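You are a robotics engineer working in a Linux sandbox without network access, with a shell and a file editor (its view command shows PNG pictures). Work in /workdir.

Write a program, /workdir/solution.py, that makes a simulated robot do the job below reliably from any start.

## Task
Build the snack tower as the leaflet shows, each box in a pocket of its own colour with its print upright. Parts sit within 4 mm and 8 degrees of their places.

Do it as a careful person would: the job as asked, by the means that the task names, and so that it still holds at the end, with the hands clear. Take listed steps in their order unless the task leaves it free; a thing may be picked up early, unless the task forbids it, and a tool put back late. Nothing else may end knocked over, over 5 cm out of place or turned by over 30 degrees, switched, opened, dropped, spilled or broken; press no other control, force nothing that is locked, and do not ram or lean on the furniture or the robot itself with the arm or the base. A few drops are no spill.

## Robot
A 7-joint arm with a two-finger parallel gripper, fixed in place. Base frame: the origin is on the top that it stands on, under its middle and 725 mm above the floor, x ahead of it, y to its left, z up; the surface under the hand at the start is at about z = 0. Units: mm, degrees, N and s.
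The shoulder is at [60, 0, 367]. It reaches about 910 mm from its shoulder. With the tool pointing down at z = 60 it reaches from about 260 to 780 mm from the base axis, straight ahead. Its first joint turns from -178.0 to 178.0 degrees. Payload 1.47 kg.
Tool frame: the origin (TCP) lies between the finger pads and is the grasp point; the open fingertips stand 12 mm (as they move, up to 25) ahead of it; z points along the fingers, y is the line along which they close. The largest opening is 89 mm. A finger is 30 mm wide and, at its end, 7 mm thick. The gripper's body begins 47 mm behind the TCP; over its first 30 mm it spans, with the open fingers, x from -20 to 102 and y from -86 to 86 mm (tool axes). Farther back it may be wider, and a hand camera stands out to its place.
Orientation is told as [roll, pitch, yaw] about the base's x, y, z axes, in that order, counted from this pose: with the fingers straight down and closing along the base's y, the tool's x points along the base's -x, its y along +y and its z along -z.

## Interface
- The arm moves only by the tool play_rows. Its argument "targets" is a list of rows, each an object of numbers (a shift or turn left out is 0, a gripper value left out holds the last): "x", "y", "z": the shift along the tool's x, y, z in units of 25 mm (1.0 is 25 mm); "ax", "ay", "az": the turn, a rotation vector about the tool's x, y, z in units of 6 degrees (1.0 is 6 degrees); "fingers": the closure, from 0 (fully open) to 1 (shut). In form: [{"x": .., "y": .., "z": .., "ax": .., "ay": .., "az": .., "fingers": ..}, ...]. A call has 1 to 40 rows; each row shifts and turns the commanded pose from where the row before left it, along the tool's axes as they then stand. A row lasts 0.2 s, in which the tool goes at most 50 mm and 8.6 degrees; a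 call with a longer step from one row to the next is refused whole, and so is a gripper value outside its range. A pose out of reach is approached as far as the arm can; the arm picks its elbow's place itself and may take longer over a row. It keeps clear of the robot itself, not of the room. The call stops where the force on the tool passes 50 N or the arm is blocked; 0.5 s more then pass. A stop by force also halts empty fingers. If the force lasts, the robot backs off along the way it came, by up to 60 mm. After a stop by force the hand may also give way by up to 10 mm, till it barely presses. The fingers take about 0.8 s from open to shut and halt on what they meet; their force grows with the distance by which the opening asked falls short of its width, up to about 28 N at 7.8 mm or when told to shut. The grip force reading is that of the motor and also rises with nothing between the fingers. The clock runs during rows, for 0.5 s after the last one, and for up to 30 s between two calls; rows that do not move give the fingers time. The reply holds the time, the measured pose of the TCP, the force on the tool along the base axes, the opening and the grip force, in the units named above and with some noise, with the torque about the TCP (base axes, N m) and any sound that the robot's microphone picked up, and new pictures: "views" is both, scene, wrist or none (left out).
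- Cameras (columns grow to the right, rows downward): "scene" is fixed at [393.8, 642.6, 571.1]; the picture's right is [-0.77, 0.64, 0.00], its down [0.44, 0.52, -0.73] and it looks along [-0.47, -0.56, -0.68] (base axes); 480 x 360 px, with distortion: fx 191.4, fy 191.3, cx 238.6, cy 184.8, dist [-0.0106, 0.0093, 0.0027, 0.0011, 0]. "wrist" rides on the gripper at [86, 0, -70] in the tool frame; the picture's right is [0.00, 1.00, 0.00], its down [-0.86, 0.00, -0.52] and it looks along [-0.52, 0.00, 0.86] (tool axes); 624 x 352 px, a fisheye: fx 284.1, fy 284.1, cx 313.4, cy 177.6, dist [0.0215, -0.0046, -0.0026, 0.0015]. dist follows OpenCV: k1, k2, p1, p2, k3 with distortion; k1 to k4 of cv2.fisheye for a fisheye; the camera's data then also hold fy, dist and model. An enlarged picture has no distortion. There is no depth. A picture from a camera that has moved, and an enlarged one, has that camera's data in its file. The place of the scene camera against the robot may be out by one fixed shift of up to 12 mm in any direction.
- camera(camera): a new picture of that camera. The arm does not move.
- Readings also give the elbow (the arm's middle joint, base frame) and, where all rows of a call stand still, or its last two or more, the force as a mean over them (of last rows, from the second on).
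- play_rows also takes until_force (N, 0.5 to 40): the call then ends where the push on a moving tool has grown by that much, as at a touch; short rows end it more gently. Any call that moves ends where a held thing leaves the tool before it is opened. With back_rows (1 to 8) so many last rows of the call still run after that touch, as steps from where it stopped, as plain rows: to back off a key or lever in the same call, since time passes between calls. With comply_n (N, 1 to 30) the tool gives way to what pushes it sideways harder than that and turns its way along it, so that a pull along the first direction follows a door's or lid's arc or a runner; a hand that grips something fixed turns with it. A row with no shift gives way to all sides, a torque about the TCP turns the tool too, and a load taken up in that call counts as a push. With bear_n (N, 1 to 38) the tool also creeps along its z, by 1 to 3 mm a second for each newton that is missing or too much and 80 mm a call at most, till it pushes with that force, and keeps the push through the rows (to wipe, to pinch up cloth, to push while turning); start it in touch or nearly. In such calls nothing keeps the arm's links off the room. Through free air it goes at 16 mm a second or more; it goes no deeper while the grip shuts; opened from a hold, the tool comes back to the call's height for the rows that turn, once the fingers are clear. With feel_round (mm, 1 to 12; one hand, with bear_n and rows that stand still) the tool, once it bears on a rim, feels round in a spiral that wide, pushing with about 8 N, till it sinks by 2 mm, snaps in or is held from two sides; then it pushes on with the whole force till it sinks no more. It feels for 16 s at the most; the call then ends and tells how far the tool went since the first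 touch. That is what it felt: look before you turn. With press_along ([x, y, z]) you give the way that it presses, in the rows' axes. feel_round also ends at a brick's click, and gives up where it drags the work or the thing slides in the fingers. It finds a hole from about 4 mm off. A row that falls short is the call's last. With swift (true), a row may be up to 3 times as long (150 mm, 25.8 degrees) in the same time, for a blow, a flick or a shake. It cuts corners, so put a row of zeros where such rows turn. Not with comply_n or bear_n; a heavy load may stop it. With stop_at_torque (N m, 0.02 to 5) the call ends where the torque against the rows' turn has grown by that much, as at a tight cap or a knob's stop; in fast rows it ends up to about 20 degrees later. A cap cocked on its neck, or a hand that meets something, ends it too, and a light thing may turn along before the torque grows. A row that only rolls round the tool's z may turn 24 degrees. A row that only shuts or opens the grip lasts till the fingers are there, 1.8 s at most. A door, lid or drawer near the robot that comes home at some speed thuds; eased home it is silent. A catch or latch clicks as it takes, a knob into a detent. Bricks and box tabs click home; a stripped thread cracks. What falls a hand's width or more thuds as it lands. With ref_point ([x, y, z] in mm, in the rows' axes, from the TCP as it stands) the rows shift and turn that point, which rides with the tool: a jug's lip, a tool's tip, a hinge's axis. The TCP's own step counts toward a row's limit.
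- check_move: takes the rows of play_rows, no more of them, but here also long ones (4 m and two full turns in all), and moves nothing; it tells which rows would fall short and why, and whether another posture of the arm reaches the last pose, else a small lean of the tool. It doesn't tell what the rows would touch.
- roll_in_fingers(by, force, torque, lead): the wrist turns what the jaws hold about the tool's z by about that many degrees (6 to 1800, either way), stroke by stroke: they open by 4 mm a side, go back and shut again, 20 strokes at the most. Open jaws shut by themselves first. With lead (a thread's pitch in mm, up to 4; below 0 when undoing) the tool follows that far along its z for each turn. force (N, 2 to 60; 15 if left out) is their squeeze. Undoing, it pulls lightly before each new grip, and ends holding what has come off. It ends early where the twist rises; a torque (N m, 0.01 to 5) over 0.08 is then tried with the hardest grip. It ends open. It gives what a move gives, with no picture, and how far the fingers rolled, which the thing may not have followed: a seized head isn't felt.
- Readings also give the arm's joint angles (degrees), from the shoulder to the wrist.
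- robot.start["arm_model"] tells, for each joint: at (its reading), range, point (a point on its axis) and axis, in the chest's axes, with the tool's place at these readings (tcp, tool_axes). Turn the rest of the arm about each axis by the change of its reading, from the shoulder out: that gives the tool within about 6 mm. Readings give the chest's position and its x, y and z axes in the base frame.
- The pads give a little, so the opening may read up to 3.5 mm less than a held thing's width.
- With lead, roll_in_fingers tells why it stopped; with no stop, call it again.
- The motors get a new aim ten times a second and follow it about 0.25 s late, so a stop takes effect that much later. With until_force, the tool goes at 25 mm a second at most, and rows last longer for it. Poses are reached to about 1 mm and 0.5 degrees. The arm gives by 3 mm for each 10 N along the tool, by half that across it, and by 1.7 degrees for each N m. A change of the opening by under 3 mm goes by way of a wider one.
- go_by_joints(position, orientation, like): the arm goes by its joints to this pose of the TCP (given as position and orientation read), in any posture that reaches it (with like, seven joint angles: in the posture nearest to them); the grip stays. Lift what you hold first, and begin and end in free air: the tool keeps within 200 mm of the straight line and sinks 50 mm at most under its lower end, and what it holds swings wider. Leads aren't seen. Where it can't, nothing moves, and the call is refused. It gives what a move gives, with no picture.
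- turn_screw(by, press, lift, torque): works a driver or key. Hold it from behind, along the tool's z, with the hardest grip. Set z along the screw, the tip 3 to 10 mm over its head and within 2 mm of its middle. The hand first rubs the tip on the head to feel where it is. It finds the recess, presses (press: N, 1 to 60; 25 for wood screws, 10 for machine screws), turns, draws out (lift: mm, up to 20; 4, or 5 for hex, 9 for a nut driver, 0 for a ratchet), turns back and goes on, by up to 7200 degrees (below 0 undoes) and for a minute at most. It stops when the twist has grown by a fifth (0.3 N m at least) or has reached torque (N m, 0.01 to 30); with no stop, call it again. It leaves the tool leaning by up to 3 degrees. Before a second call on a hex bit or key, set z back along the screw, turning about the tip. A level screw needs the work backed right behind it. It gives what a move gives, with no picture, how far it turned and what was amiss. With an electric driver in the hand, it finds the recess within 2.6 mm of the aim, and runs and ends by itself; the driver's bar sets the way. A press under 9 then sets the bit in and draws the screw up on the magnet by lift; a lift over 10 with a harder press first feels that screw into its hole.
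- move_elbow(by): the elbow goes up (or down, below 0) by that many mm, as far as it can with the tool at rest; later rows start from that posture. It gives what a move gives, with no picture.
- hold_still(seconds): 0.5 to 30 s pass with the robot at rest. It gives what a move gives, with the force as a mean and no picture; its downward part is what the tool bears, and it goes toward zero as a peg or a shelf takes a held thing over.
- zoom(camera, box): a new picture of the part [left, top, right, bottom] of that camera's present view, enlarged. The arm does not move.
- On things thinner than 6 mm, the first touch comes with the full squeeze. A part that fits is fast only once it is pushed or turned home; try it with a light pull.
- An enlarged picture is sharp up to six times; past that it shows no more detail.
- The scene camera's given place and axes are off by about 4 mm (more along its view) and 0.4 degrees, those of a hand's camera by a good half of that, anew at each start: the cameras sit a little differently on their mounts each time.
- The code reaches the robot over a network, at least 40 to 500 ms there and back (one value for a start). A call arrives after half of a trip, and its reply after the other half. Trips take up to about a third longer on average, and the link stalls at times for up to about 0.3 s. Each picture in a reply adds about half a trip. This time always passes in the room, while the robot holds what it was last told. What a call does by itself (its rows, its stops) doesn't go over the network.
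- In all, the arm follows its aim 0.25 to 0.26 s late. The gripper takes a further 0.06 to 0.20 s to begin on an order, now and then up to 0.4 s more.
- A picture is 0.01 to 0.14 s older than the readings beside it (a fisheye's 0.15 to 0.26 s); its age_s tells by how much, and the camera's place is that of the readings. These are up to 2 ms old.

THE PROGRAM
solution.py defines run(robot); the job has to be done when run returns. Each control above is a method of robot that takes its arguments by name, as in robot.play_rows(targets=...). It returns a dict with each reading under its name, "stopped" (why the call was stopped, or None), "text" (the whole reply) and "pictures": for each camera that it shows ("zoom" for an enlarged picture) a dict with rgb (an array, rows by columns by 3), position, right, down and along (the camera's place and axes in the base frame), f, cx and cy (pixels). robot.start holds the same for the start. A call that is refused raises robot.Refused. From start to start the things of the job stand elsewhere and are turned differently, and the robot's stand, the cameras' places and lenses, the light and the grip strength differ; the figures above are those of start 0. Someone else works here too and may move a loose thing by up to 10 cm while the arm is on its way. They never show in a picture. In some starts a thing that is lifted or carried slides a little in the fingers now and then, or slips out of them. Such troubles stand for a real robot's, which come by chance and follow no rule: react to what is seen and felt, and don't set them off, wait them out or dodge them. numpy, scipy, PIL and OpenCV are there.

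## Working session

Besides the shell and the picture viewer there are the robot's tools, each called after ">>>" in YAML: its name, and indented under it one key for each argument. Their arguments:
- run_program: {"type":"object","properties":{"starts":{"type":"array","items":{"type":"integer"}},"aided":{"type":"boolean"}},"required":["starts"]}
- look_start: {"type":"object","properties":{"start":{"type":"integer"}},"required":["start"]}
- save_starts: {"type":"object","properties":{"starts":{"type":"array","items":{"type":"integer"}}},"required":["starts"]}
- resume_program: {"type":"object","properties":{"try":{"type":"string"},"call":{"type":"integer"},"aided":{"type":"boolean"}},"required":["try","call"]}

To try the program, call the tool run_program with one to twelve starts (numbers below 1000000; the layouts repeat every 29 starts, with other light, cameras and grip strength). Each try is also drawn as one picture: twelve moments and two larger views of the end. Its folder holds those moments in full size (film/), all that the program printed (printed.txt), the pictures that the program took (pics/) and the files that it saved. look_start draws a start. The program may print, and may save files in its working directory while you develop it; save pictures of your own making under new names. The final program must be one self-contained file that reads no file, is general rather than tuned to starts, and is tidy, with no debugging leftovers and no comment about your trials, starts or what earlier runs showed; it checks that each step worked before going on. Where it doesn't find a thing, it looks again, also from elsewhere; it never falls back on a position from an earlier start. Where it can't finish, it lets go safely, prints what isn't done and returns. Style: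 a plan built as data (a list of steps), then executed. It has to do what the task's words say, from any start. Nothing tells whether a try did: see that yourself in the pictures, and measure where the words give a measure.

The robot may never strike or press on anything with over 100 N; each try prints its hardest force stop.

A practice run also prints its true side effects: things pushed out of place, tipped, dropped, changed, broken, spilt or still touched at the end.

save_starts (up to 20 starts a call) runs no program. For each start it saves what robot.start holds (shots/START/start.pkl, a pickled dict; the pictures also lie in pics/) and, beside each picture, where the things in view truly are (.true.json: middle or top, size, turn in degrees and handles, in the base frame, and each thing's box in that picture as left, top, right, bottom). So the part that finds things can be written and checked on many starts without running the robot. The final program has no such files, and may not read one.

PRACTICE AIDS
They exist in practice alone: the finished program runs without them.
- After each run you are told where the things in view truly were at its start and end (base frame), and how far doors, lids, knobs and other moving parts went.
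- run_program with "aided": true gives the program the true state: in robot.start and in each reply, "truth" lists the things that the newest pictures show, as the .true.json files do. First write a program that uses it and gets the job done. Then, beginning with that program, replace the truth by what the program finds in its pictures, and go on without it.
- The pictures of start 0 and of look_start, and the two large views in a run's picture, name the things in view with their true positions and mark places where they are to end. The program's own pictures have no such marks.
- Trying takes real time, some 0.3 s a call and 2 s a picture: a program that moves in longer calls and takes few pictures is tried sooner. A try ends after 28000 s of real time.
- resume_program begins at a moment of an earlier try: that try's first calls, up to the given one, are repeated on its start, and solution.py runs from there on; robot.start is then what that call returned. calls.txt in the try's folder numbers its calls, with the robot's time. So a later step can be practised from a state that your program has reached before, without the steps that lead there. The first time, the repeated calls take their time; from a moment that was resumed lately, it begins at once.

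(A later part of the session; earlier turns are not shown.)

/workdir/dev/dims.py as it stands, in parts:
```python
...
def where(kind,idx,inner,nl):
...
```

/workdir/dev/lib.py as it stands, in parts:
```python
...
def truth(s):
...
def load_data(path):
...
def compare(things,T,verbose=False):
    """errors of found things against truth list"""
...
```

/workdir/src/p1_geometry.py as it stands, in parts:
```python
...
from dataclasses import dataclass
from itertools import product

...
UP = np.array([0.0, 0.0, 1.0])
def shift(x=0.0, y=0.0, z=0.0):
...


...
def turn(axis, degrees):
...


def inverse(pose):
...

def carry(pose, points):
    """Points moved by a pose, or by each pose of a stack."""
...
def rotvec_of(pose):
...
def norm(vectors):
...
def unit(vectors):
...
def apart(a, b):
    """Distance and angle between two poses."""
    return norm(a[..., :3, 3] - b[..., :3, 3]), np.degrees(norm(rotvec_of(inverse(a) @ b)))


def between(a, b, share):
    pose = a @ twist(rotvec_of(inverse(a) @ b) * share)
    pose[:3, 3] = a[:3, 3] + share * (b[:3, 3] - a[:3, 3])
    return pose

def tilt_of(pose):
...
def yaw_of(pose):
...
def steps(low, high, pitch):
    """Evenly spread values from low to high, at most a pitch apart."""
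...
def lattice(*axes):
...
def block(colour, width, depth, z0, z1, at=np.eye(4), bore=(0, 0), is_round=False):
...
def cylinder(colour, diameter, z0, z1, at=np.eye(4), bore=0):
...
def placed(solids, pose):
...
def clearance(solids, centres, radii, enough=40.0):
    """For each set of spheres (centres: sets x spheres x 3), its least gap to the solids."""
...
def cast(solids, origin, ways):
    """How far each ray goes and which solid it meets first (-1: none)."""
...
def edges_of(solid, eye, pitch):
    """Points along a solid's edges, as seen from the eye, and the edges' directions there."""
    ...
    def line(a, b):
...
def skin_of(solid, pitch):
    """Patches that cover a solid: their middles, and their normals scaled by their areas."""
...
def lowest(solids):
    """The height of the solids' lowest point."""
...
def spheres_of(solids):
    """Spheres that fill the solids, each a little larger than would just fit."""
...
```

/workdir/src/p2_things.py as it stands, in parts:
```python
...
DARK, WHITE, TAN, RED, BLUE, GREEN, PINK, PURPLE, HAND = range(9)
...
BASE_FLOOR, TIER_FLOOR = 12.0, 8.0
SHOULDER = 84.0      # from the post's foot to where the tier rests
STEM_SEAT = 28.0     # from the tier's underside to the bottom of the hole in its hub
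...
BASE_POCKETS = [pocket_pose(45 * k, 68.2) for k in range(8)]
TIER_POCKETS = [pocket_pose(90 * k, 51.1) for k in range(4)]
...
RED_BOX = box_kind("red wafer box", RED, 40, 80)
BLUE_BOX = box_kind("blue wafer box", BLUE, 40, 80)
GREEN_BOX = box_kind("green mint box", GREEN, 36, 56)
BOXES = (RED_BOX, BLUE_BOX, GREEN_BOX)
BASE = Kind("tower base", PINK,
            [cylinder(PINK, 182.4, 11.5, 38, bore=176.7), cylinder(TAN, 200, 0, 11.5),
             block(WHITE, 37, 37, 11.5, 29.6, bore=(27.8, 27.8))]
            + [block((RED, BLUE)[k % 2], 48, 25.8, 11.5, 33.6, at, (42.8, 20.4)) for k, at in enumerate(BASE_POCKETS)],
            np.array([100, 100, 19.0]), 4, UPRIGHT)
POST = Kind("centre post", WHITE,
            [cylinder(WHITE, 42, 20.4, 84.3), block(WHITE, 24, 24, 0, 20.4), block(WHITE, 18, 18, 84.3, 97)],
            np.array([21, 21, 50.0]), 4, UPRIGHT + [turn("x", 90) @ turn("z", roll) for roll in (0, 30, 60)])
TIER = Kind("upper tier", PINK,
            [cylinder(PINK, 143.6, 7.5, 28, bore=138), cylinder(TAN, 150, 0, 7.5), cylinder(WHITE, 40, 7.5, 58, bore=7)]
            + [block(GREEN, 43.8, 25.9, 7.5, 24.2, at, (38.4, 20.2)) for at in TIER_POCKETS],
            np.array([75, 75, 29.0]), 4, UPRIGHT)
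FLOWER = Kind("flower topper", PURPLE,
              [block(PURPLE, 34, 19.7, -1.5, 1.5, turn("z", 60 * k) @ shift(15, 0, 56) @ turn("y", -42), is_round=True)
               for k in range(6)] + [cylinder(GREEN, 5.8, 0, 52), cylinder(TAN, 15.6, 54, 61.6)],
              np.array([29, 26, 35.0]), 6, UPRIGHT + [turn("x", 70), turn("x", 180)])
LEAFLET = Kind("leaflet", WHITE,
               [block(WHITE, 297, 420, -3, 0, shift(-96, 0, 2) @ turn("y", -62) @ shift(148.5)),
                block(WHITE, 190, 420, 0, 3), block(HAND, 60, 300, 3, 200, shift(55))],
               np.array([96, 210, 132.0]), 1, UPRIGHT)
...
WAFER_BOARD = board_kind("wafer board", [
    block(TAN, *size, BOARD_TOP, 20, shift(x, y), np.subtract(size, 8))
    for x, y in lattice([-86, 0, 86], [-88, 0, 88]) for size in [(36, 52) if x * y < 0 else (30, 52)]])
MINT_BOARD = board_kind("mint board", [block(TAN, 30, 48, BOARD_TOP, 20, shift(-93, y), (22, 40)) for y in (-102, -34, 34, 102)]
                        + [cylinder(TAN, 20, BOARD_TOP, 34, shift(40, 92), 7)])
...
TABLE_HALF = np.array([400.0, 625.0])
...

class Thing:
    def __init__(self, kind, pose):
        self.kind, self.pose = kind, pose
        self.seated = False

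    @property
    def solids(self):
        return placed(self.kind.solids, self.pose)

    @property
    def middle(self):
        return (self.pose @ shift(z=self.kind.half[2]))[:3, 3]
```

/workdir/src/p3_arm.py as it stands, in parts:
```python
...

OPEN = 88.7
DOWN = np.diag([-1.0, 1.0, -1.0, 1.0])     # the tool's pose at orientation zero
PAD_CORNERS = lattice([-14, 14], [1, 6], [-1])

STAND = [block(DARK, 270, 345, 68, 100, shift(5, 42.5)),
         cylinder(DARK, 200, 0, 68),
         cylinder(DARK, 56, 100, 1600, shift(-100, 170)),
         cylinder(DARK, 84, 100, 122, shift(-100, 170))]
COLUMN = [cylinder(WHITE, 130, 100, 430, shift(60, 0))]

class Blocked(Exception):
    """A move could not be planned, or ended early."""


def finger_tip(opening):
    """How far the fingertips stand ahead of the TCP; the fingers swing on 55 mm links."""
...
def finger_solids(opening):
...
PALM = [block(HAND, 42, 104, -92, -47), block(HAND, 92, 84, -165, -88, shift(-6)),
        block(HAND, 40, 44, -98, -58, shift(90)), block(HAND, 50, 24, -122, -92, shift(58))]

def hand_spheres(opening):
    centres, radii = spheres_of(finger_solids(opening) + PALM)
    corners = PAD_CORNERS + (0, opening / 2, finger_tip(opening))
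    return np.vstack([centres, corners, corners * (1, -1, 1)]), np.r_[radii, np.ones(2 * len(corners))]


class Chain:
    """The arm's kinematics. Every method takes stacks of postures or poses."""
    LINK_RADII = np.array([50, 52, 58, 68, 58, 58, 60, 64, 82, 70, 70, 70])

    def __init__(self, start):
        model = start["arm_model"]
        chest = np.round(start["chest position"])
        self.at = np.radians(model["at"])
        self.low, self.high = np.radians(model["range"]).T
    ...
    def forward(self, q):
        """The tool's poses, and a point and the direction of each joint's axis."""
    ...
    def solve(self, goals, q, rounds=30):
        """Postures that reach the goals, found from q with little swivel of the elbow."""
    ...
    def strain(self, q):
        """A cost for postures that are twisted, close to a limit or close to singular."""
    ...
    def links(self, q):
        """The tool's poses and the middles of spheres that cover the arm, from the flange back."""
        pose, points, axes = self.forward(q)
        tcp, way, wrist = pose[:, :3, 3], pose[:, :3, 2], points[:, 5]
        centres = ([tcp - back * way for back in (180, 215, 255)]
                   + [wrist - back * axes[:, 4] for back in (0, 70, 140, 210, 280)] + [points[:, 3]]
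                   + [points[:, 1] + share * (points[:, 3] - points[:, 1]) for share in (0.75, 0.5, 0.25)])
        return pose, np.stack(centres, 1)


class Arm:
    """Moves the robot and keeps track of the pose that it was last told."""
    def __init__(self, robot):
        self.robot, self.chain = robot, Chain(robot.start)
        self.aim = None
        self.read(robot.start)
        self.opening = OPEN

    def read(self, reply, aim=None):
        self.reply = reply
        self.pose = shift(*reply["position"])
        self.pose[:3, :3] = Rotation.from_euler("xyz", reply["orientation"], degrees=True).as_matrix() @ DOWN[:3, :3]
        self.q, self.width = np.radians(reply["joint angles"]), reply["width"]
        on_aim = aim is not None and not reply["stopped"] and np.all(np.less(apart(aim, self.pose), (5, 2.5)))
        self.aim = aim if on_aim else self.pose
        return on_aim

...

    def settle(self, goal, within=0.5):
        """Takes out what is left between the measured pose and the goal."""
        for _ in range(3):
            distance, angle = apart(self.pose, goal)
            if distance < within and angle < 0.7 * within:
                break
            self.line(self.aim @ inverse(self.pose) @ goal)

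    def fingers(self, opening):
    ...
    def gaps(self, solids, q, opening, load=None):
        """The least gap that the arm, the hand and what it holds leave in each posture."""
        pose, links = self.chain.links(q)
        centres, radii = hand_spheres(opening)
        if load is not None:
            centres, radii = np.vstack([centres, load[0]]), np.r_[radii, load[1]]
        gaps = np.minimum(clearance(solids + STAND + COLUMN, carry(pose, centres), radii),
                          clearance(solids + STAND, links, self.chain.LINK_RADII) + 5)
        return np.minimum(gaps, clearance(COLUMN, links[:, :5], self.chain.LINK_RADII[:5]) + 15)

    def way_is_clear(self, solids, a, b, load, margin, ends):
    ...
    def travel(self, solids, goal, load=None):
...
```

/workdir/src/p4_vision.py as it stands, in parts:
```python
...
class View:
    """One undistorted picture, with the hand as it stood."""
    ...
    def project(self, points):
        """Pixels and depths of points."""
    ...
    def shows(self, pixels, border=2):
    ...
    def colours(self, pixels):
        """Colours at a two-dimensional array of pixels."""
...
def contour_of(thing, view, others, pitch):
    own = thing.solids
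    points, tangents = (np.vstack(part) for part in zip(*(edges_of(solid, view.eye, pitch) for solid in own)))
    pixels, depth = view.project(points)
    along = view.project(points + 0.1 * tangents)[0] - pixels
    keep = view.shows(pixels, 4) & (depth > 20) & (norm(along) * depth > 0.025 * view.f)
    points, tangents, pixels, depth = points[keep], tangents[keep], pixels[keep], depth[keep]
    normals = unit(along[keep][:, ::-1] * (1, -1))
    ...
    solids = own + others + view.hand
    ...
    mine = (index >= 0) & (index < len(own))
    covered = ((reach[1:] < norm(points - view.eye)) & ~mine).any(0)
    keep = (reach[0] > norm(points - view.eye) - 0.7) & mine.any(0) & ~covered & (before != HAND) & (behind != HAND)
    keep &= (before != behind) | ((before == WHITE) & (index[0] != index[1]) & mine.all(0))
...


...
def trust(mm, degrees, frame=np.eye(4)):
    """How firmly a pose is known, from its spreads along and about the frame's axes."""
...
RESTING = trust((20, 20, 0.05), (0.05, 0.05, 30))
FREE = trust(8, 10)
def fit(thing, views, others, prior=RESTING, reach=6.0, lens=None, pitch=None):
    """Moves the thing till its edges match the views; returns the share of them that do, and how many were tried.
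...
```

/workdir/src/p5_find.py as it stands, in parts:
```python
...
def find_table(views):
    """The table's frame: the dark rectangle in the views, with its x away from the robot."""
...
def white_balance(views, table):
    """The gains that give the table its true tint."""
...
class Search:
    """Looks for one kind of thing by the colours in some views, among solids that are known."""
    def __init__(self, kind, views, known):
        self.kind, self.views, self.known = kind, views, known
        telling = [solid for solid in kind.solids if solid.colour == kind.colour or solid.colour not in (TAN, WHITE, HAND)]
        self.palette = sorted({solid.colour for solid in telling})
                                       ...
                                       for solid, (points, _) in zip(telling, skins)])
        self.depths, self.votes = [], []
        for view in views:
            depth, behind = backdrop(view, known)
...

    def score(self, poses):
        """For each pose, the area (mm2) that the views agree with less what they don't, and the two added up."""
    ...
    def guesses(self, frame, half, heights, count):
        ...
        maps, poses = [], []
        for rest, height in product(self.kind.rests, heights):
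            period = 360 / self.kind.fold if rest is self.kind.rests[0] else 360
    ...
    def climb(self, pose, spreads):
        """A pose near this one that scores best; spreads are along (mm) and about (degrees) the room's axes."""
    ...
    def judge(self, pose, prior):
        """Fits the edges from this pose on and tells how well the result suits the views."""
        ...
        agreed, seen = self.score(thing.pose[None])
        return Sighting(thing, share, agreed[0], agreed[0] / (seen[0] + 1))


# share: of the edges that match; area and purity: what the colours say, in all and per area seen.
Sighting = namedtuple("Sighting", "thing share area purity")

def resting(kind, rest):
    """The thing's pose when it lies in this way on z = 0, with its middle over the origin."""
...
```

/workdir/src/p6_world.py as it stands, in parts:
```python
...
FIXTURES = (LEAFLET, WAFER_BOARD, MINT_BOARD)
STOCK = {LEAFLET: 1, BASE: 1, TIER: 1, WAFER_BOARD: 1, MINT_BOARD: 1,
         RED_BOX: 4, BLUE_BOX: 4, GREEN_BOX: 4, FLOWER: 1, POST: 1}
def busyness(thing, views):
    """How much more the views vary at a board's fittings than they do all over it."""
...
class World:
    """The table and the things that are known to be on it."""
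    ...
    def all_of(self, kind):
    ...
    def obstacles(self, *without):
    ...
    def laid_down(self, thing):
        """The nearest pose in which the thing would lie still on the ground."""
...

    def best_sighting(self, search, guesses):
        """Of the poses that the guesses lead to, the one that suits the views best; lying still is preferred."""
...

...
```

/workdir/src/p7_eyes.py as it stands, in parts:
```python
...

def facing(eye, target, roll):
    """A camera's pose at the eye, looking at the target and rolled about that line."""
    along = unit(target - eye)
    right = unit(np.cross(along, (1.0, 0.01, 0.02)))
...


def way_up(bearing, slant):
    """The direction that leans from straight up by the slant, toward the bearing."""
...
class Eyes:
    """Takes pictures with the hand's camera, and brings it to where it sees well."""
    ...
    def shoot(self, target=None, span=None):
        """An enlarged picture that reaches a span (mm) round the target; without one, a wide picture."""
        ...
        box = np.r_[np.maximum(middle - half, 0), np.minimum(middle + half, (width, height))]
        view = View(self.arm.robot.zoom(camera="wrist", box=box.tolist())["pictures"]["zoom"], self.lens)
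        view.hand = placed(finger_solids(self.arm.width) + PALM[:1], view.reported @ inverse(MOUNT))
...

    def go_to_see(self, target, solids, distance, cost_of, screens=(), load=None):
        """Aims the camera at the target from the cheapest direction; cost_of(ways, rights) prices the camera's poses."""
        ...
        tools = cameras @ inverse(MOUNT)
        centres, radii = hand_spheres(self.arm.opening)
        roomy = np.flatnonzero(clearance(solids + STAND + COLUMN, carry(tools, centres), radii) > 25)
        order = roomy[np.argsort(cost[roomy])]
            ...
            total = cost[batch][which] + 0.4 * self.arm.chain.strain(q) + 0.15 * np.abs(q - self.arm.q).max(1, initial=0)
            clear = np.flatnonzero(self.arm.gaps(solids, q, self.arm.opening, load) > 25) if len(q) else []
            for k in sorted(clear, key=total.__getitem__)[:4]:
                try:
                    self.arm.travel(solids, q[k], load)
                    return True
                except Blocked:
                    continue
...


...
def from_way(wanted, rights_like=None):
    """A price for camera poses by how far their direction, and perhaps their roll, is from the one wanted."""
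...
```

```bash
cd /workdir; df -h . | tail -1; python3 - <<'E'
s=open('src/p3_arm.py').read()
s=s.replace('''def hand_spheres(opening):
    centres, radii = spheres_of(finger_solids(opening) + PALM)
    corners = PAD_CORNERS + (0, opening / 2, finger_tip(opening))
''','''@lru_cache(maxsize=None)
def hand_spheres(opening):
    """Spheres that cover the hand, and the fingertips as they stand once they have closed a little."""
    centres, radii = spheres_of(finger_solids(opening) + PALM)
    corners = np.vstack([PAD_CORNERS + (0, gap / 2, finger_tip(gap)) for gap in (opening, opening - SPARE)])
''').replace("OPEN = 88.7\n","OPEN = 88.7\nSPARE = 14.0      # the open fingers stand this much wider than what they are to take\n")
s=s.replace('''class Blocked(Exception):
    """A move could not be planned, or ended early."""''','''class Trouble(Exception):
    """Something did not go as planned."""''').replace("Blocked","Trouble")
s=s.replace('''        self.aim = None
        self.read(robot.start)
        self.opening = OPEN
''','''        self.read(robot.start)
        self.opening = OPEN
''')
s=s.replace('''        pose, links = self.chain.links(q)
        centres, radii = hand_spheres(opening)
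        if load is not None:
            centres, radii = np.vstack([centres, load[0]]), np.r_[radii, load[1]]
        gaps = np.minimum(clearance(solids + STAND + COLUMN, carry(pose, centres), radii),
                          clearance(solids + STAND, links, self.chain.LINK_RADII) + 5)
        return np.minimum(gaps, clearance(COLUMN, links[:, :5], self.chain.LINK_RADII[:5]) + 15)
''','''        return np.minimum(hand_gaps(solids, self.chain.forward(q)[0], opening, load), self.link_gaps(solids, q))

    def link_gaps(self, solids, q):
        links, radii = self.chain.links(q), self.chain.LINK_RADII
        return np.minimum(clearance(solids + STAND, links, radii) + 5, clearance(COLUMN, links[:, :5], radii[:5]) + 15)
''')
s=s.replace('''"""The tool's poses and the middles of spheres that cover the arm, from the flange back."""''','''"""The middles of spheres that cover the arm, from the flange back."""''').replace("        return pose, np.stack(centres, 1)","        return np.stack(centres, 1)")
s=s.replace('''class Chain:''','''def hand_gaps(solids, poses, opening, load=None):
    """The least gap that the hand, and the points of what it holds, leave in each pose."""
    centres, radii = hand_spheres(opening)
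    if load is not None:
        centres, radii = np.vstack([centres, load]), np.r_[radii, np.ones(len(load))]
    return clearance(solids + STAND + COLUMN, carry(poses, centres), radii)


class Chain:''')
open('src/p3_arm.py','w').write(s)
s=open('src/p1_geometry.py').read()
s=s.replace("from itertools import product","from functools import lru_cache\nfrom itertools import product")
s=s.replace('''    return norm(a[..., :3, 3] - b[..., :3, 3]), np.degrees(norm(rotvec_of(inverse(a) @ b)))
''','''    return norm(a[..., :3, 3] - b[..., :3, 3]), np.degrees(norm(rotvec_of(inverse(a) @ b)))


def within(a, b, mm, degrees):
    distance, angle = apart(a, b)
    return distance < mm and angle < degrees
''')
open('src/p1_geometry.py','w').write(s)
s=open('src/p3_arm.py').read()
s=s.replace("np.all(np.less(apart(aim, self.pose), (5, 2.5)))","within(aim, self.pose, 5, 2.5)")
s=s.replace('''    def settle(self, goal, within=0.5):''','''    def settle(self, goal):''').replace('''            distance, angle = apart(self.pose, goal)
            if distance < within and angle < 0.7 * within:
''','''            if within(self.pose, goal, 0.5, 0.35):
''')
open('src/p3_arm.py','w').write(s)

s=open('src/p2_things.py').read()
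s=s[:s.index("class Thing:")]+'''class Thing:
    def __init__(self, kind, pose):
        self.kind, self.pose = kind, pose
        self.carrier = None     # the part of the tower that it sits in
        self.views = []         # pictures that show it where it is
        self.leans = False      # it doesn't lie flat on the ground

    @property
    def solids(self):
        return placed(self.kind.solids, self.pose)

    @property
    def middle(self):
        return (self.pose @ shift(z=self.kind.half[2]))[:3, 3]


def twins(kind, pose):
    """All the poses in which the thing looks as it does in this one."""
    return [pose @ turn("z", 360 * k / kind.fold) for k in range(kind.fold)]


def nearest_twin(kind, pose, like):
    return min(twins(kind, pose), key=lambda twin: apart(twin, like)[1])


def end_for_end(kind, pose):
    return pose @ shift(z=2 * kind.half[2]) @ turn("y", 180)


'''
open('src/p2_things.py','w').write(s)

s=open('src/p4_vision.py').read()
s=s.replace(" & ~covered & (before != HAND) & (behind != HAND)"," & ~covered")
s=s.replace("    covered = ((reach[1:] < norm(points - view.eye)) & ~mine).any(0)","    covered = ((reach[1:] < norm(points - view.eye) + 3 * (np.array([before, behind]) == HAND)) & ~mine).any(0)")
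open('src/p4_vision.py','w').write(s)

s=open('src/p6_world.py').read()
a=s.index("    def best_sighting")
s=s[:a]+'''    def best_sighting(self, search, lying, leaning):
        """Of the poses that these lead to, lying still or leaning, the one that suits the views best."""
        sightings = [search.judge(self.laid_down(Thing(search.kind, pose)), RESTING) for pose in lying]
        if search.kind not in FIXTURES + (BASE,):
            starts = leaning + [max(sightings, key=lambda sighting: sighting.share).thing.pose]
            for pose in starts:
                sightings.append(search.judge(pose, FREE))
                sightings[-1].thing.leans = True
        most = max(1, *(sighting.area for sighting in sightings))
        return max(sightings, key=lambda s: s.share + s.area / most - 0.08 * s.thing.leans)

    def discover(self, kind, views, frame=None, half=TABLE_HALF, heights=(4,)):
        """Looks for one more thing of this kind within a rectangle, and notes it if it is there."""
        search = Search(kind, views, self.scenery())
        step = max(5, search.size / 12)
        flat, free = np.array([step, step, 0, 0, 0, 10]), np.array([step, step, step, 10, 10, 10])
        for guesses in search.guesses(self.table if frame is None else frame, half, heights, 3):
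            lying = np.array([search.climb(self.laid_down(Thing(kind, pose)), flat) for pose in guesses[:len(kind.rests)]])
            leaning = np.array([search.climb(pose, free) for pose in guesses])
            leaning = search.climb(leaning[search.score(leaning)[0].argmax()], free / 2)
            sighting = self.best_sighting(search, lying[np.argsort(-search.score(lying)[0])[:3]], [leaning])
            self.last = sighting
            if search.convinces(sighting):
                thing = sighting.thing
                if kind in (WAFER_BOARD, MINT_BOARD):
                    ways = [Thing(board, thing.pose @ turn("z", yaw)) for board in (WAFER_BOARD, MINT_BOARD)
                            if not self.all_of(board) for yaw in (0, 90, 180, 270)]
                    thing = max(ways, key=lambda way: busyness(way, views))
                    fit(thing, views, self.scenery(), reach=8)
                thing.views = list(views)
                self.things.append(thing)
                return thing
        return None

    def discover_all(self, views, **where):
        for kind in STOCK:
            while kind in self.missing() and self.discover(kind, views, **where):
                pass

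    def riders(self, thing):
        """The thing and all that sits in it."""
        return [thing] + [rider for other in self.things if other.carrier is thing for rider in self.riders(other)]

    def move(self, thing, pose):
        change = pose @ inverse(thing.pose)
        for rider in self.riders(thing):
            rider.pose = change @ rider.pose

    def forget(self, thing):
        for rider in self.riders(thing):
            self.things.remove(rider)

    def track(self, thing, view, prior=None):
        """Brings the thing's pose up to date if the view shows it near its place; None if it shows too little of it."""
        if prior is None:
            prior = trust(1.5, 1.5) if thing.leans or thing.carrier else trust((4, 4, 0.05), (0.05, 0.05, 5))
        trial = Thing(thing.kind, thing.pose)
        share, count = fit(trial, [view], self.scenery(thing), prior, reach=5)
        if count < 25:
            return None
        if share > 0.45:
            self.move(thing, trial.pose)
        return share > 0.45

    def is_gone(self, thing, view):
        """Whether the view plainly shows that the thing isn't where it was."""
        pixel, depth = view.project(thing.middle)
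        if depth < 0 or not view.shows(pixel, 20):
            return False
        search = Search(thing.kind, [view], self.scenery(thing))
        agreed, seen = search.score(thing.pose[None])
        return agreed[0] < -0.5 * seen[0] and seen[0] > search.least_area / 2

    def study(self, thing, view):
        """Works out from a close view and the earlier ones just how a loose thing lies; tells whether it is there."""
        kind, views = thing.kind, thing.views + [view]
        if self.is_gone(thing, view):
            return False
        poses = [thing.pose]
        if kind in (POST, FLOWER):
            poses = [thing.pose @ turn("z", 360 / kind.fold * share) for share in (0, 0.25, 0.5, 0.75)]
        if kind is POST and tilt_of(thing.pose) > 20:
            poses += [end_for_end(kind, pose) for pose in poses]
        found = self.best_sighting(Search(kind, views, self.scenery(thing)), poses, poses * thing.leans).thing
        thing.pose, thing.leans, thing.views = found.pose, found.leans, views
        return bool(self.track(thing, view))

    def print_side(self, thing):
        """Above zero if the brand, a pale band on both faces, is at the box's top end; near zero if that isn't seen."""
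        half, total, weight = thing.kind.half, 0.0, 1.0
        for view, side in product(thing.views, (-1, 1)):
            band = lattice(np.linspace(-0.75, 0.75, 14), [side], np.linspace(0.62, 0.8, 5)) * half
            points = carry(thing.pose, np.vstack([band, band * (1, 1, -1)]) + (0, 0, half[2]))
            pixels, depth = view.project(points)
            square_on = side * thing.pose[:3, 1] @ unit(view.eye - thing.middle)
            reach = cast(self.solids(thing) + view.hand + STAND, view.eye, unit(points - view.eye))[0]
            seen = (view.shows(pixels) & (depth > 0) & (reach > norm(points - view.eye))).reshape(2, -1).all(0)
            if square_on > 0.2 and seen.sum() > 20:
                rgb = view.colours(pixels.reshape(2, -1, 2))[:, seen] + 3
                paler = (rgb.min(-1) / rgb.max(-1)).mean(1) @ (1, -1)
                worth = square_on * seen.mean() * (view.f / depth.mean()) ** 2
                total, weight = total + worth * paler, weight + worth
        return total / weight


'''
open('src/p6_world.py','w').write(s)

s=open('src/p5_find.py').read()
s=s.replace("        self.depths, self.votes = [], []\n","        self.least_area = 0.1 * norm(self.faces).sum()\n        self.depths, self.votes = [], []\n")
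s=s.replace('''agreed[0] / (seen[0] + 1))
''','''agreed[0] / (seen[0] + 1))

    def convinces(self, sighting):
        return sighting.share > 0.35 and sighting.purity > 0.2 and sighting.area > self.least_area
''')
s=s.replace("for rest, height in product(self.kind.rests, heights):","for height, rest in product(heights, self.kind.rests):")
s=s.replace('''        self.kind, self.views, self.known = kind, views, known
''','''        self.kind, self.views, self.known = kind, views, known
''')
open('src/p5_find.py','w').write(s)

s=open('src/p7_eyes.py').read()
s=s.replace("except Blocked","except Trouble")
s=s.replace('''        view = View(self.arm.robot.zoom(''','''        time.sleep(PICTURE_LAG)
        view = View(self.arm.robot.zoom(''').replace('''

def facing(''','''
PICTURE_LAG = 0.5      # pictures are older than the readings, so the arm rests this long (s) before each


def facing(''',1)
s=s.replace('''        centres, radii = hand_spheres(self.arm.opening)
        roomy = np.flatnonzero(clearance(solids + STAND + COLUMN, carry(tools, centres), radii) > 25)''','''        roomy = np.flatnonzero(hand_gaps(solids, tools, self.arm.opening) > 25)''')
s=s.replace("screens=(), load=None):","screens=()):").replace("self.arm.opening, load) > 25","self.arm.opening) > 25").replace("q[k], load)","q[k])")
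open('src/p7_eyes.py','w').write(s)
E
cat > src/p8_plan.py <<'E'
# ---------------------------------------------------------------- planning how to take a thing and set it down

# The fingers close across this width, turned by any of the yaws about the thing's z. They aim at one of the
# heights and reach past it by one of the depths; band is the half width and the heights of what a pad can touch.
Grip = namedtuple("Grip", "width yaws heights depths band cost")


def box_grips(kind):
    width, thickness, height = 2 * kind.half
    heights, depths = (height - 14, height - 22, height / 2), (12, 6, 0, -6)
    return [Grip(thickness, (0, 180), heights, depths, (width / 2, 0, height), 0),
            Grip(width, (90, 270), heights, depths, (thickness / 2, 0, height), 0.7)]


GRIPS = {**{kind: box_grips(kind) for kind in BOXES},
         POST: [Grip(42, range(0, 360, 15), (66,), (14, 4), (1, 21, 84), 0)],
         TIER: [Grip(40, range(0, 360, 15), (44,), (13, 6), (1, 28, 58), 0)],
         FLOWER: [Grip(52, range(0, 360, 60), (66,), (16, 12), (15, 63, 69), 0),
                  Grip(58, range(30, 360, 60), (66,), (14, 8), (1, 63, 69), 1.0)]}

Grasps = namedtuple("Grasps", "poses widths costs")             # the tool's poses in the thing's frame
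Move = namedtuple("Move", "cost grasp width goal to_take to_set")    # the last two: postures in free air

TIGHT, ROOMY = 2.0, 20.0       # the least gap beside a thing, and in free air


@lru_cache(maxsize=None)
def grasps_of(kind):
    found = []
    for grip in GRIPS[kind]:
        poses = np.array([shift(z=height) @ turn("z", yaw) @ turn("y", tilt) @ DOWN @ shift(z=depth - finger_tip(grip.width))
                          for yaw, tilt, height, depth in product(grip.yaws, range(-135, 136, 15), grip.heights, grip.depths)])
        band = lattice(steps(-grip.band[0], grip.band[0], 2), steps(*grip.band[1:], 2))
        across = np.cross(poses[:, :3, 1], UP)
        touched = (band[:, :1] * across[:, None] + band[:, 1:] * UP - poses[:, None, :3, 3]) @ poses[:, :3, :3]
        back = finger_tip(grip.width) - touched[..., 2]
        share = ((np.abs(touched[..., 0]) < 15) & (back > 0) & (back < 38)).sum(1)
        share = share / share.max()
        centres, radii = hand_spheres(grip.width + SPARE)
        fits = clearance(kind.solids, carry(poses, centres[radii > 1]), radii[radii > 1]) > 3
        found += [(pose, grip.width, grip.cost + 0.4 * (1 / part - 1))
                  for pose, part, ok in zip(poses, share, fits) if ok and part > 0.25]
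    return Grasps(*map(np.array, zip(*found)))


@lru_cache(maxsize=None)
def hull_of(kind):
    """Points spread over the thing."""
    points = np.vstack([edges_of(solid, 1e3 * UP, 8)[0] for solid in kind.solids] + [skin_of(solid, 14)[0] for solid in kind.solids])
    return points[np.unique(np.round(points / 9), axis=0, return_index=True)[1]]


def lean_cost(poses):
    """A price for how far the tool leans from pointing down; it may not point up."""
    lean = 180 - tilt_of(poses)
    return np.where(lean < 96, (lean / 55) ** 2, np.inf)


def gap_cost(gaps, least, ample):
    return np.where(gaps > least, 2 * np.clip((ample - gaps) / (ample - least), 0, 1) ** 2, np.inf)


class Planner:
    def __init__(self, arm, world):
        self.arm, self.world = arm, world

    def reach(self, poses, widths, solids, widely):
        """For each pose of the open hand, what it costs to get there and the best posture for it."""
        costs, postures = np.full(len(poses), np.inf), np.zeros((len(poses), 7))
        hand = costs.copy()
        for width in set(widths):
            same = np.flatnonzero((widths == width) & np.isfinite(lean_cost(poses)))
            hand[same] = gap_cost(hand_gaps(solids, poses[same], width + SPARE), TIGHT, 9)
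        possible = np.flatnonzero(np.isfinite(hand))
        if len(possible):
            q, which = self.arm.chain.postures(poses[possible], widely)
            if len(q):
                total = hand[possible[which]] + self.arm.chain.strain(q) + gap_cost(self.arm.link_gaps(solids, q), 8, 35)
                order = np.argsort(-total)
                costs[possible[which[order]]], postures[possible[which[order]]] = total[order], q[order]
        return costs, postures

    def way_out(self, q, direction, least, solids, opening, load=None):
        """The posture in which a straight way from q first comes into free air, at least so far off; else None."""
        distances = np.arange(0, least + 130, 10)
        poses = np.array([shift(*direction * d) for d in distances]) @ self.arm.chain.forward(q[None])[0][0]
        path, reached = self.arm.chain.solve(poses, np.tile(q, (len(poses), 1)))
        gaps = self.arm.gaps(solids, path, opening)
        smooth = np.abs(np.diff(path, axis=0, prepend=path[:1])).max(1) < 0.15
        passable = np.logical_and.accumulate(reached & smooth & (gaps > TIGHT - 0.5))
        if load is not None:
            loaded = self.arm.gaps(solids, path, opening, load)
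            passable &= np.logical_and.accumulate(loaded > min(loaded[0], 0) - 2.5)
            gaps = np.minimum(gaps, loaded)
        ends = np.flatnonzero(passable & (distances >= least))
        if not len(ends) or gaps[ends].max() < ROOMY / 2:
            return None
        return path[ends[np.minimum(gaps[ends], ROOMY).argmax()]]

    def ways(self, q, kind, grasp, width, solids):
        """From the posture that holds the thing: free air for the empty hand, straight back, and with the thing, straight up."""
        pose = self.arm.chain.forward(q[None])[0][0]
        own = placed(kind.solids, pose @ inverse(grasp))
        back = self.way_out(q, -pose[:3, 2], 50, solids + own, width + SPARE)
        up = None if back is None else self.way_out(q, UP, 30, solids, width, carry(inverse(grasp), hull_of(kind)))
        return None if up is None else (back, up)

    def cheapest(self, thing, grasps, goals, takes=None, widely=False):
        """The best move of the thing to one of the goals (poses with prices), or None; takes: postures for the grasps."""
        solids = self.world.obstacles(thing)
        poses = np.array([pose for pose, _ in goals])[:, None] @ grasps.poses
        prices = np.array([price for _, price in goals])[:, None] + grasps.costs + 1.5 * lean_cost(poses)
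        order = np.argsort(prices, None)[:min(np.isfinite(prices).sum(), 2400)]
        best, leaving = None, {}
        for first in range(0, len(order), 200):
            at, by = np.unravel_index(order[first:first + 200], prices.shape)
            if best and prices[at[0], by[0]] > best.cost - 0.3:
                break
            costs, postures = self.reach(poses[at, by], grasps.widths[by], solids, widely)
            costs += prices[at, by]
            for k in np.argsort(costs)[:12]:
                if costs[k] >= (best.cost if best else np.inf):
                    break
                details = thing.kind, grasps.poses[by[k]], grasps.widths[by[k]], solids
                if by[k] not in leaving:
                    leaving[by[k]] = (None, None) if takes is None else self.ways(takes[by[k]], *details)
                arriving = leaving[by[k]] and self.ways(postures[k], *details)
                if arriving:
                    best = Move(costs[k], *details[1:3], goals[at[k]][0], leaving[by[k]][0], arriving[1])
        return best

    def transfer(self, thing, choices):
        """The best way to take the thing and set it on a goal; the choices, lists of goals, are tried in turn."""
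        grasps, solids = grasps_of(thing.kind), self.world.obstacles(thing)
        best = None
        for widely in (False, True):
            costs, takes = self.reach(thing.pose @ grasps.poses, grasps.widths, solids, widely)
            priced = grasps._replace(costs=grasps.costs + costs + lean_cost(thing.pose @ grasps.poses))
            for goals in choices:
                if goals and not (best and best.cost < min(price for _, price in goals) + 1.5):
                    move = self.cheapest(thing, priced, goals, takes, widely)
                    best = min(filter(None, (best, move)), key=lambda m: m.cost, default=None)
            if best:
                break
        return best

    def spots(self, thing, near, count=6):
        """Free places on the table, within easy reach."""
        points = carry(self.world.table, lattice(*(steps(70 - h, h - 70, 35) for h in TABLE_HALF), [0]))
        solids = self.world.solids(thing) + STAND
        room = np.min([clearance(solids, points[:, None] + z * UP, np.zeros(1), 200) for z in (5, 40, 80)], 0)
        room -= thing.kind.half[0]
        out = norm(points - (60, 0, 0))
        costs = gap_cost(room, 20, 90) + ((out - 480) / 200) ** 2 + norm(points - near) / 600
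        chosen = []
        while len(chosen) < count and np.isfinite(costs.min()):
            chosen.append((points[costs.argmin()], costs.min()))
            costs[norm(points - chosen[-1][0]) < 110] = np.inf
        return [(point, cost - chosen[0][1]) for point, cost in chosen]

    def standing_goals(self, thing, price):
        return [(shift(*point) @ turn("z", yaw), price + cost)
                for point, cost in self.spots(thing, thing.middle) for yaw in range(0, 360, 30)]

    def lying_goals(self, thing, price):
        """Places where the thing lies with its top toward the robot, from where it is easily stood up."""
        goals = []
        for (point, cost), rest in product(self.spots(thing, thing.middle), thing.kind.rests[1:]):
            for pose, aside in product(twins(thing.kind, resting(thing.kind, rest)), (-40, 0, 40)):
                heading = np.degrees(np.arctan2(-point[1], 60 - point[0]) - np.arctan2(pose[1, 2], pose[0, 2]))
                if tilt_of(pose) < 120:
                    goals.append((shift(*point) @ turn("z", heading + aside) @ pose, price + cost))
        return goals


E
cat > src/p9_build.py <<'E'
# ---------------------------------------------------------------- the job

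# seats: where the parts go, in the frame of their carrier; depth: how far they slide in.
Step = namedtuple("Step", "text kind carrier seats depth")

PLAN = [
    Step("centre post into the base", POST, BASE, [shift(z=BASE_FLOOR)], 18),
    Step("red boxes into the red pockets", RED_BOX, BASE, [at @ shift(z=BASE_FLOOR) for at in BASE_POCKETS[0::2]], 26),
    Step("blue boxes into the blue pockets", BLUE_BOX, BASE, [at @ shift(z=BASE_FLOOR) for at in BASE_POCKETS[1::2]], 26),
    Step("upper tier onto the post", TIER, POST, [shift(z=SHOULDER)], 16),
    Step("green boxes into the green pockets", GREEN_BOX, TIER, [at @ shift(z=TIER_FLOOR) for at in TIER_POCKETS], 20),
    Step("flower into the tier's hub", FLOWER, TIER, [shift(z=STEM_SEAT)], 58 - STEM_SEAT),
]

SURVEY = [(-130, 480), (170, 480), (130, 160), (130, -160), (170, -480), (-130, -480), (-150, -130)]     # table's frame
SQUEEZE = 12.0         # the fingers are told to close this much further than a thing is wide
MISHAPS = 10           # in one step, before it is given up


class Builder:
    def __init__(self, robot):
        self.arm = Arm(robot)
        self.eyes = Eyes(self.arm)
        self.world = self.planner = None
        self.held = None          # the thing in the fingers,
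        self.hold = None          # its pose in the tool's frame,
        self.held_width = None    # and its width there

    # ------------------------------------------------------------ keeping the picture of the table true

    def airspace(self):
        """What the arm keeps clear of on its way; while things are missing, that is all the room they might take."""
        solids, missing = self.world.obstacles(self.held), self.world.missing()
        if missing:
            solids.append(block(HAND, *2 * TABLE_HALF, 0, 290 if LEAFLET in missing else 112, self.world.table))
        return solids

    def view_of(self, target, distance, cost_of=from_above, span=None, through=()):
        """A list with one picture of the target, or none if the camera can't get there."""
        screens = self.world.solids(*through) + STAND + COLUMN if through else STAND + COLUMN
        if not self.eyes.go_to_see(target, self.airspace(), distance, cost_of, screens):
            return []
        return [self.eyes.shoot(target, span) if span else self.eyes.shoot()]

    def find_the_table(self):
        self.arm.fingers(OPEN)
        self.arm.line(shift(z=max(0, 390 - self.arm.pose[2, 3])) @ self.arm.pose)
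        unknown = [block(HAND, 4000, 4000, -100, 290), cylinder(HAND, 3000, 0, 1500, shift(60), bore=900)]
        views = []
        for bearing in sorted((-75, -15, 45, 100), key=lambda b: -b * np.sign(self.arm.q[0])):
            if self.eyes.go_to_see((shift(60) @ turn("z", bearing) @ shift(400))[:3, 3], unknown, 540, from_above):
                views.append(self.eyes.shoot())
        if not views:
            raise Trouble("the table can't be seen")
        self.world = World(find_table(views))
        self.planner = Planner(self.arm, self.world)
        self.eyes.lens.gains = white_balance(views, self.world.table)
        return views

    def survey(self, bearing=None):
        """Pictures of the whole table, from above or leaning toward a bearing."""
        price = from_above if bearing is None else from_way(-way_up(bearing, 30))
        return [view for x, y in SURVEY for view in self.view_of((self.world.table @ shift(x, y))[:3, 3], 480, price)]

    def calibrate(self, views):
        """Finds how the camera sits on the hand, from views all round the base."""
        base = self.world.all_of(BASE)[0]
        close = []
        for bearing, slant, roll in ((0, 0, 0), (90, 36, 90), (180, 45, 180), (270, 36, 270)):
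            price = from_way(-way_up(yaw_of(self.world.table) + bearing, slant), turn("z", roll)[:3, 0])
            close += self.view_of(base.middle, 290, price, 130)
        for reach in (8, 4, 2):
            fit(base, views + close, self.world.scenery(base), reach=reach, lens=self.eyes.lens)
        return close

    def get_to_know_the_table(self):
        views = self.find_the_table()
        for bearing in (None, 0, 180):
            views += self.survey(bearing)
            for kind in (LEAFLET, BASE):
                if kind in self.world.missing():
                    self.world.discover(kind, views)
            if not {LEAFLET, BASE} & set(self.world.missing()):
                self.world.discover_all(views + self.calibrate(views))
                return
        raise Trouble("the base or the leaflet can't be found")

    def take_stock(self, views, **where):
        """Drops what the views show to be gone, and looks for all that is missing."""
        for thing in list(self.world.things):
            if thing in self.world.things and thing.kind not in FIXTURES:
                if sum(self.world.is_gone(thing, view) for view in views) >= min(2, len(views)):
                    self.world.forget(thing)
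        for heights in ((4,), (4, 35, 95)):
            for step in PLAN:
                if step.carrier is BASE and BASE in self.world.missing():
                    self.world.discover(BASE, views, **where)
                self.find_seated(step, views)
            self.world.discover_all(views, heights=heights, **where)

    def find_seated(self, step, views):
        """Notes missing parts that turn out to sit in the step's seats."""
        for seat in self.free_seats(step):
            if step.kind in self.world.missing():
                search = Search(step.kind, views, self.world.scenery())
                sighting = max((search.judge(seat @ turn("z", yaw), trust(2, 3)) for yaw in (0, 30)[:1 + (step.kind is FLOWER)]),
                               key=lambda s: s.share)
                if search.convinces(sighting) and sighting.purity > 0.5 and self.sits(sighting.thing, seat):
                    sighting.thing.carrier = self.world.all_of(step.carrier)[0]
                    self.world.things.append(sighting.thing)

    def search_near(self, point):
        """Looks round a point from three sides, and then all over the table if things are still missing."""
        self.arm.fingers(OPEN)
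        point = point * (1, 1, 0)
        views = [view for bearing in (60, 180, 300)
                 for view in self.view_of(point, 400, from_way(-way_up(yaw_of(self.world.table) + bearing, 30)))]
        if views:
            self.take_stock(views, frame=shift(*point), half=(260, 260))

    def search_everywhere(self, kind):
        """Looks over the table, each time from elsewhere, till a missing thing of this kind is found."""
        self.arm.fingers(OPEN)
        views, before = [], len(self.world.all_of(kind))
        for bearing in (None, 0, 120, 240):
            views = views[-len(SURVEY):] + self.survey(bearing)
            self.take_stock(views)
            if len(self.world.all_of(kind)) > before or kind not in self.world.missing():
                return
        raise Trouble(f"a {kind.name} can't be found")

    def lost(self, thing, why):
        place = thing.middle
        self.world.forget(thing)
        return Missing(f"the {thing.kind.name} {why}", place)

    def examine(self, thing):
        """Looks closely at a loose thing, to know just how it lies and which end is up."""
        last_way = None
        for _ in range(3):
            def price(ways, _):
                cost = 1.5 * np.arccos(-ways[:, 2])
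                if thing.kind in BOXES:
                    cost += 8 * np.maximum(0.55 - np.abs(ways @ thing.pose[:3, 1]), 0)
                return cost if last_way is None else cost + 12 * np.maximum(ways @ last_way - 0.8, 0)
            views = self.view_of(thing.middle, 240, price, thing.kind.half.max() + 45, through=[thing])
            if not views:
                break
            if not self.world.study(thing, views[0]):
                raise self.lost(thing, "isn't where it was")
            side = self.world.print_side(thing) if thing.kind in BOXES else 1
            if side < 0:
                thing.pose = end_for_end(thing.kind, thing.pose)
            if abs(side) > 0.04 and (last_way is not None or not thing.leans):
                return
            last_way = views[0].pose[:3, 2]

    # ------------------------------------------------------------ seats

    def free_seats(self, step):
        taken = [thing.pose[:3, 3] for thing in self.world.all_of(step.kind) if thing.carrier]
        seats = [carrier.pose @ seat for carrier in self.world.all_of(step.carrier) for seat in step.seats
                 if carrier.carrier or carrier.kind is BASE]
        return [seat for seat in seats if all(norm(seat[:3, 3] - place) > 15 for place in taken)]

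    @staticmethod
    def sits(thing, seat):
        centre = shift(z=thing.kind.half[2])
        twin = nearest_twin(thing.kind, seat, thing.pose)
        if thing.kind is FLOWER:
            return norm(thing.middle - (seat @ centre)[:3, 3]) < 4 and tilt_of(thing.pose) < 7
        return within(thing.pose @ centre, twin @ centre, 3.5, 7)

    def seat_goals(self, step, thing):
        """The free seats that no stray thing lies across."""
        strays = [solid for other in self.world.things if other is not thing and not other.carrier
                  and other.kind is not BASE for solid in other.solids]
        seats = [seat for seat in self.free_seats(step)
                 if clearance(strays, carry(seat, hull_of(step.kind))[None], np.zeros(1))[0] > 1]
        return [(twin, 0) for seat in seats for twin in twins(step.kind, seat)]

    # ------------------------------------------------------------ handling

    def go(self, goal, why, **options):
        if not self.arm.line(goal, **options):
            raise Trouble(f"{why}: {self.arm.reply['stopped'] or 'the arm fell short'}")

    def take(self, thing, move):
        arm, planned = self.arm, thing.pose @ move.grasp
        arm.fingers(move.width + SPARE)
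        arm.travel(self.airspace(), move.to_take)
        if not self.world.track(thing, self.eyes.shoot()):
            raise self.lost(thing, "isn't where it was")
        goal, away = thing.pose @ move.grasp, arm.aim
        if not within(goal, planned, 5, 10):
            thing.views = []
            raise Trouble(f"the {thing.kind.name} has shifted")
        arm.settle(goal @ shift(z=-apart(goal, arm.pose)[0]))
        if not arm.line(goal @ inverse(arm.pose) @ arm.aim, pitch=5, until_force=5):
            arm.line(away)
            raise self.lost(thing, "was touched too early")
        arm.settle(goal)
        arm.fingers(move.width - SQUEEZE)
        if not -6 < arm.width - move.width < 4:
            arm.fingers(min(OPEN, max(arm.width, move.width) + SPARE))
            arm.line(away)
            raise self.lost(thing, "wasn't gripped well")
        self.held, self.hold, self.held_width = thing, inverse(arm.pose) @ thing.pose, move.width
        arm.opening, thing.views, thing.carrier = move.width, [], None
        self.lift()

    def load(self):
        return carry(self.hold, hull_of(self.held.kind))

    def lift(self):
        up = self.planner.way_out(self.arm.q, UP, 30, self.world.obstacles(self.held), self.held_width, self.load())
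        rise = 40 if up is None else self.arm.chain.forward(up[None])[0][0, 2, 3] - self.arm.pose[2, 3]
        self.go(shift(z=rise) @ self.arm.aim, "lifting", pitch=15)
        self.check_grip()

    def check_grip(self):
        """Notes where the held thing is now, or that it has left the fingers."""
        thing = self.held
        thing.pose = self.arm.pose @ self.hold
        if self.arm.width < self.held_width - SQUEEZE + 2:
            self.held = None
            raise self.lost(thing, "slipped out")

    def measure_hold(self, view):
        """Finds how the thing lies in the fingers."""
        self.check_grip()
        thing, scenery = self.held, self.world.scenery(self.held)
        prior = trust((4, 0.7, 4), (1.5, 6, 3), self.arm.pose)
        trial = Thing(thing.kind, thing.pose)
        share, _ = fit(trial, [view], scenery, prior, reach=5)
        if share < 0.75:
            for slide, swing in product((-9, 0, 9), (-24, -12, 0, 12, 24)):
                other = Thing(thing.kind, self.arm.pose @ shift(z=slide + 10) @ turn("y", swing) @ shift(z=-10) @ self.hold)
                other_share, _ = fit(other, [view], scenery, prior, reach=6)
                if other_share > share + 0.05:
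                    trial, share = other, other_share
        if share < 0.35:
            raise Trouble(f"the {thing.kind.name} can't be made out in the fingers")
        thing.pose, self.hold = trial.pose, inverse(self.arm.pose) @ trial.pose

    def follow_tower(self, step, view):
        """Brings the base and the step's carrier up to date."""
        for kind in dict.fromkeys((BASE, step.carrier)):
            part = self.world.all_of(kind)[0]
            if self.world.track(part, view) is False and self.world.is_gone(part, view):
                raise self.lost(part, "isn't where it was")

    def hold_over(self, goal_of, height, step=None):
        """Brings the held thing over its goal by sight, and returns the tool's pose that would set it there."""
        for _ in range(3):
            view = self.eyes.shoot()
            self.measure_hold(view)
            if step:
                self.follow_tower(step, view)
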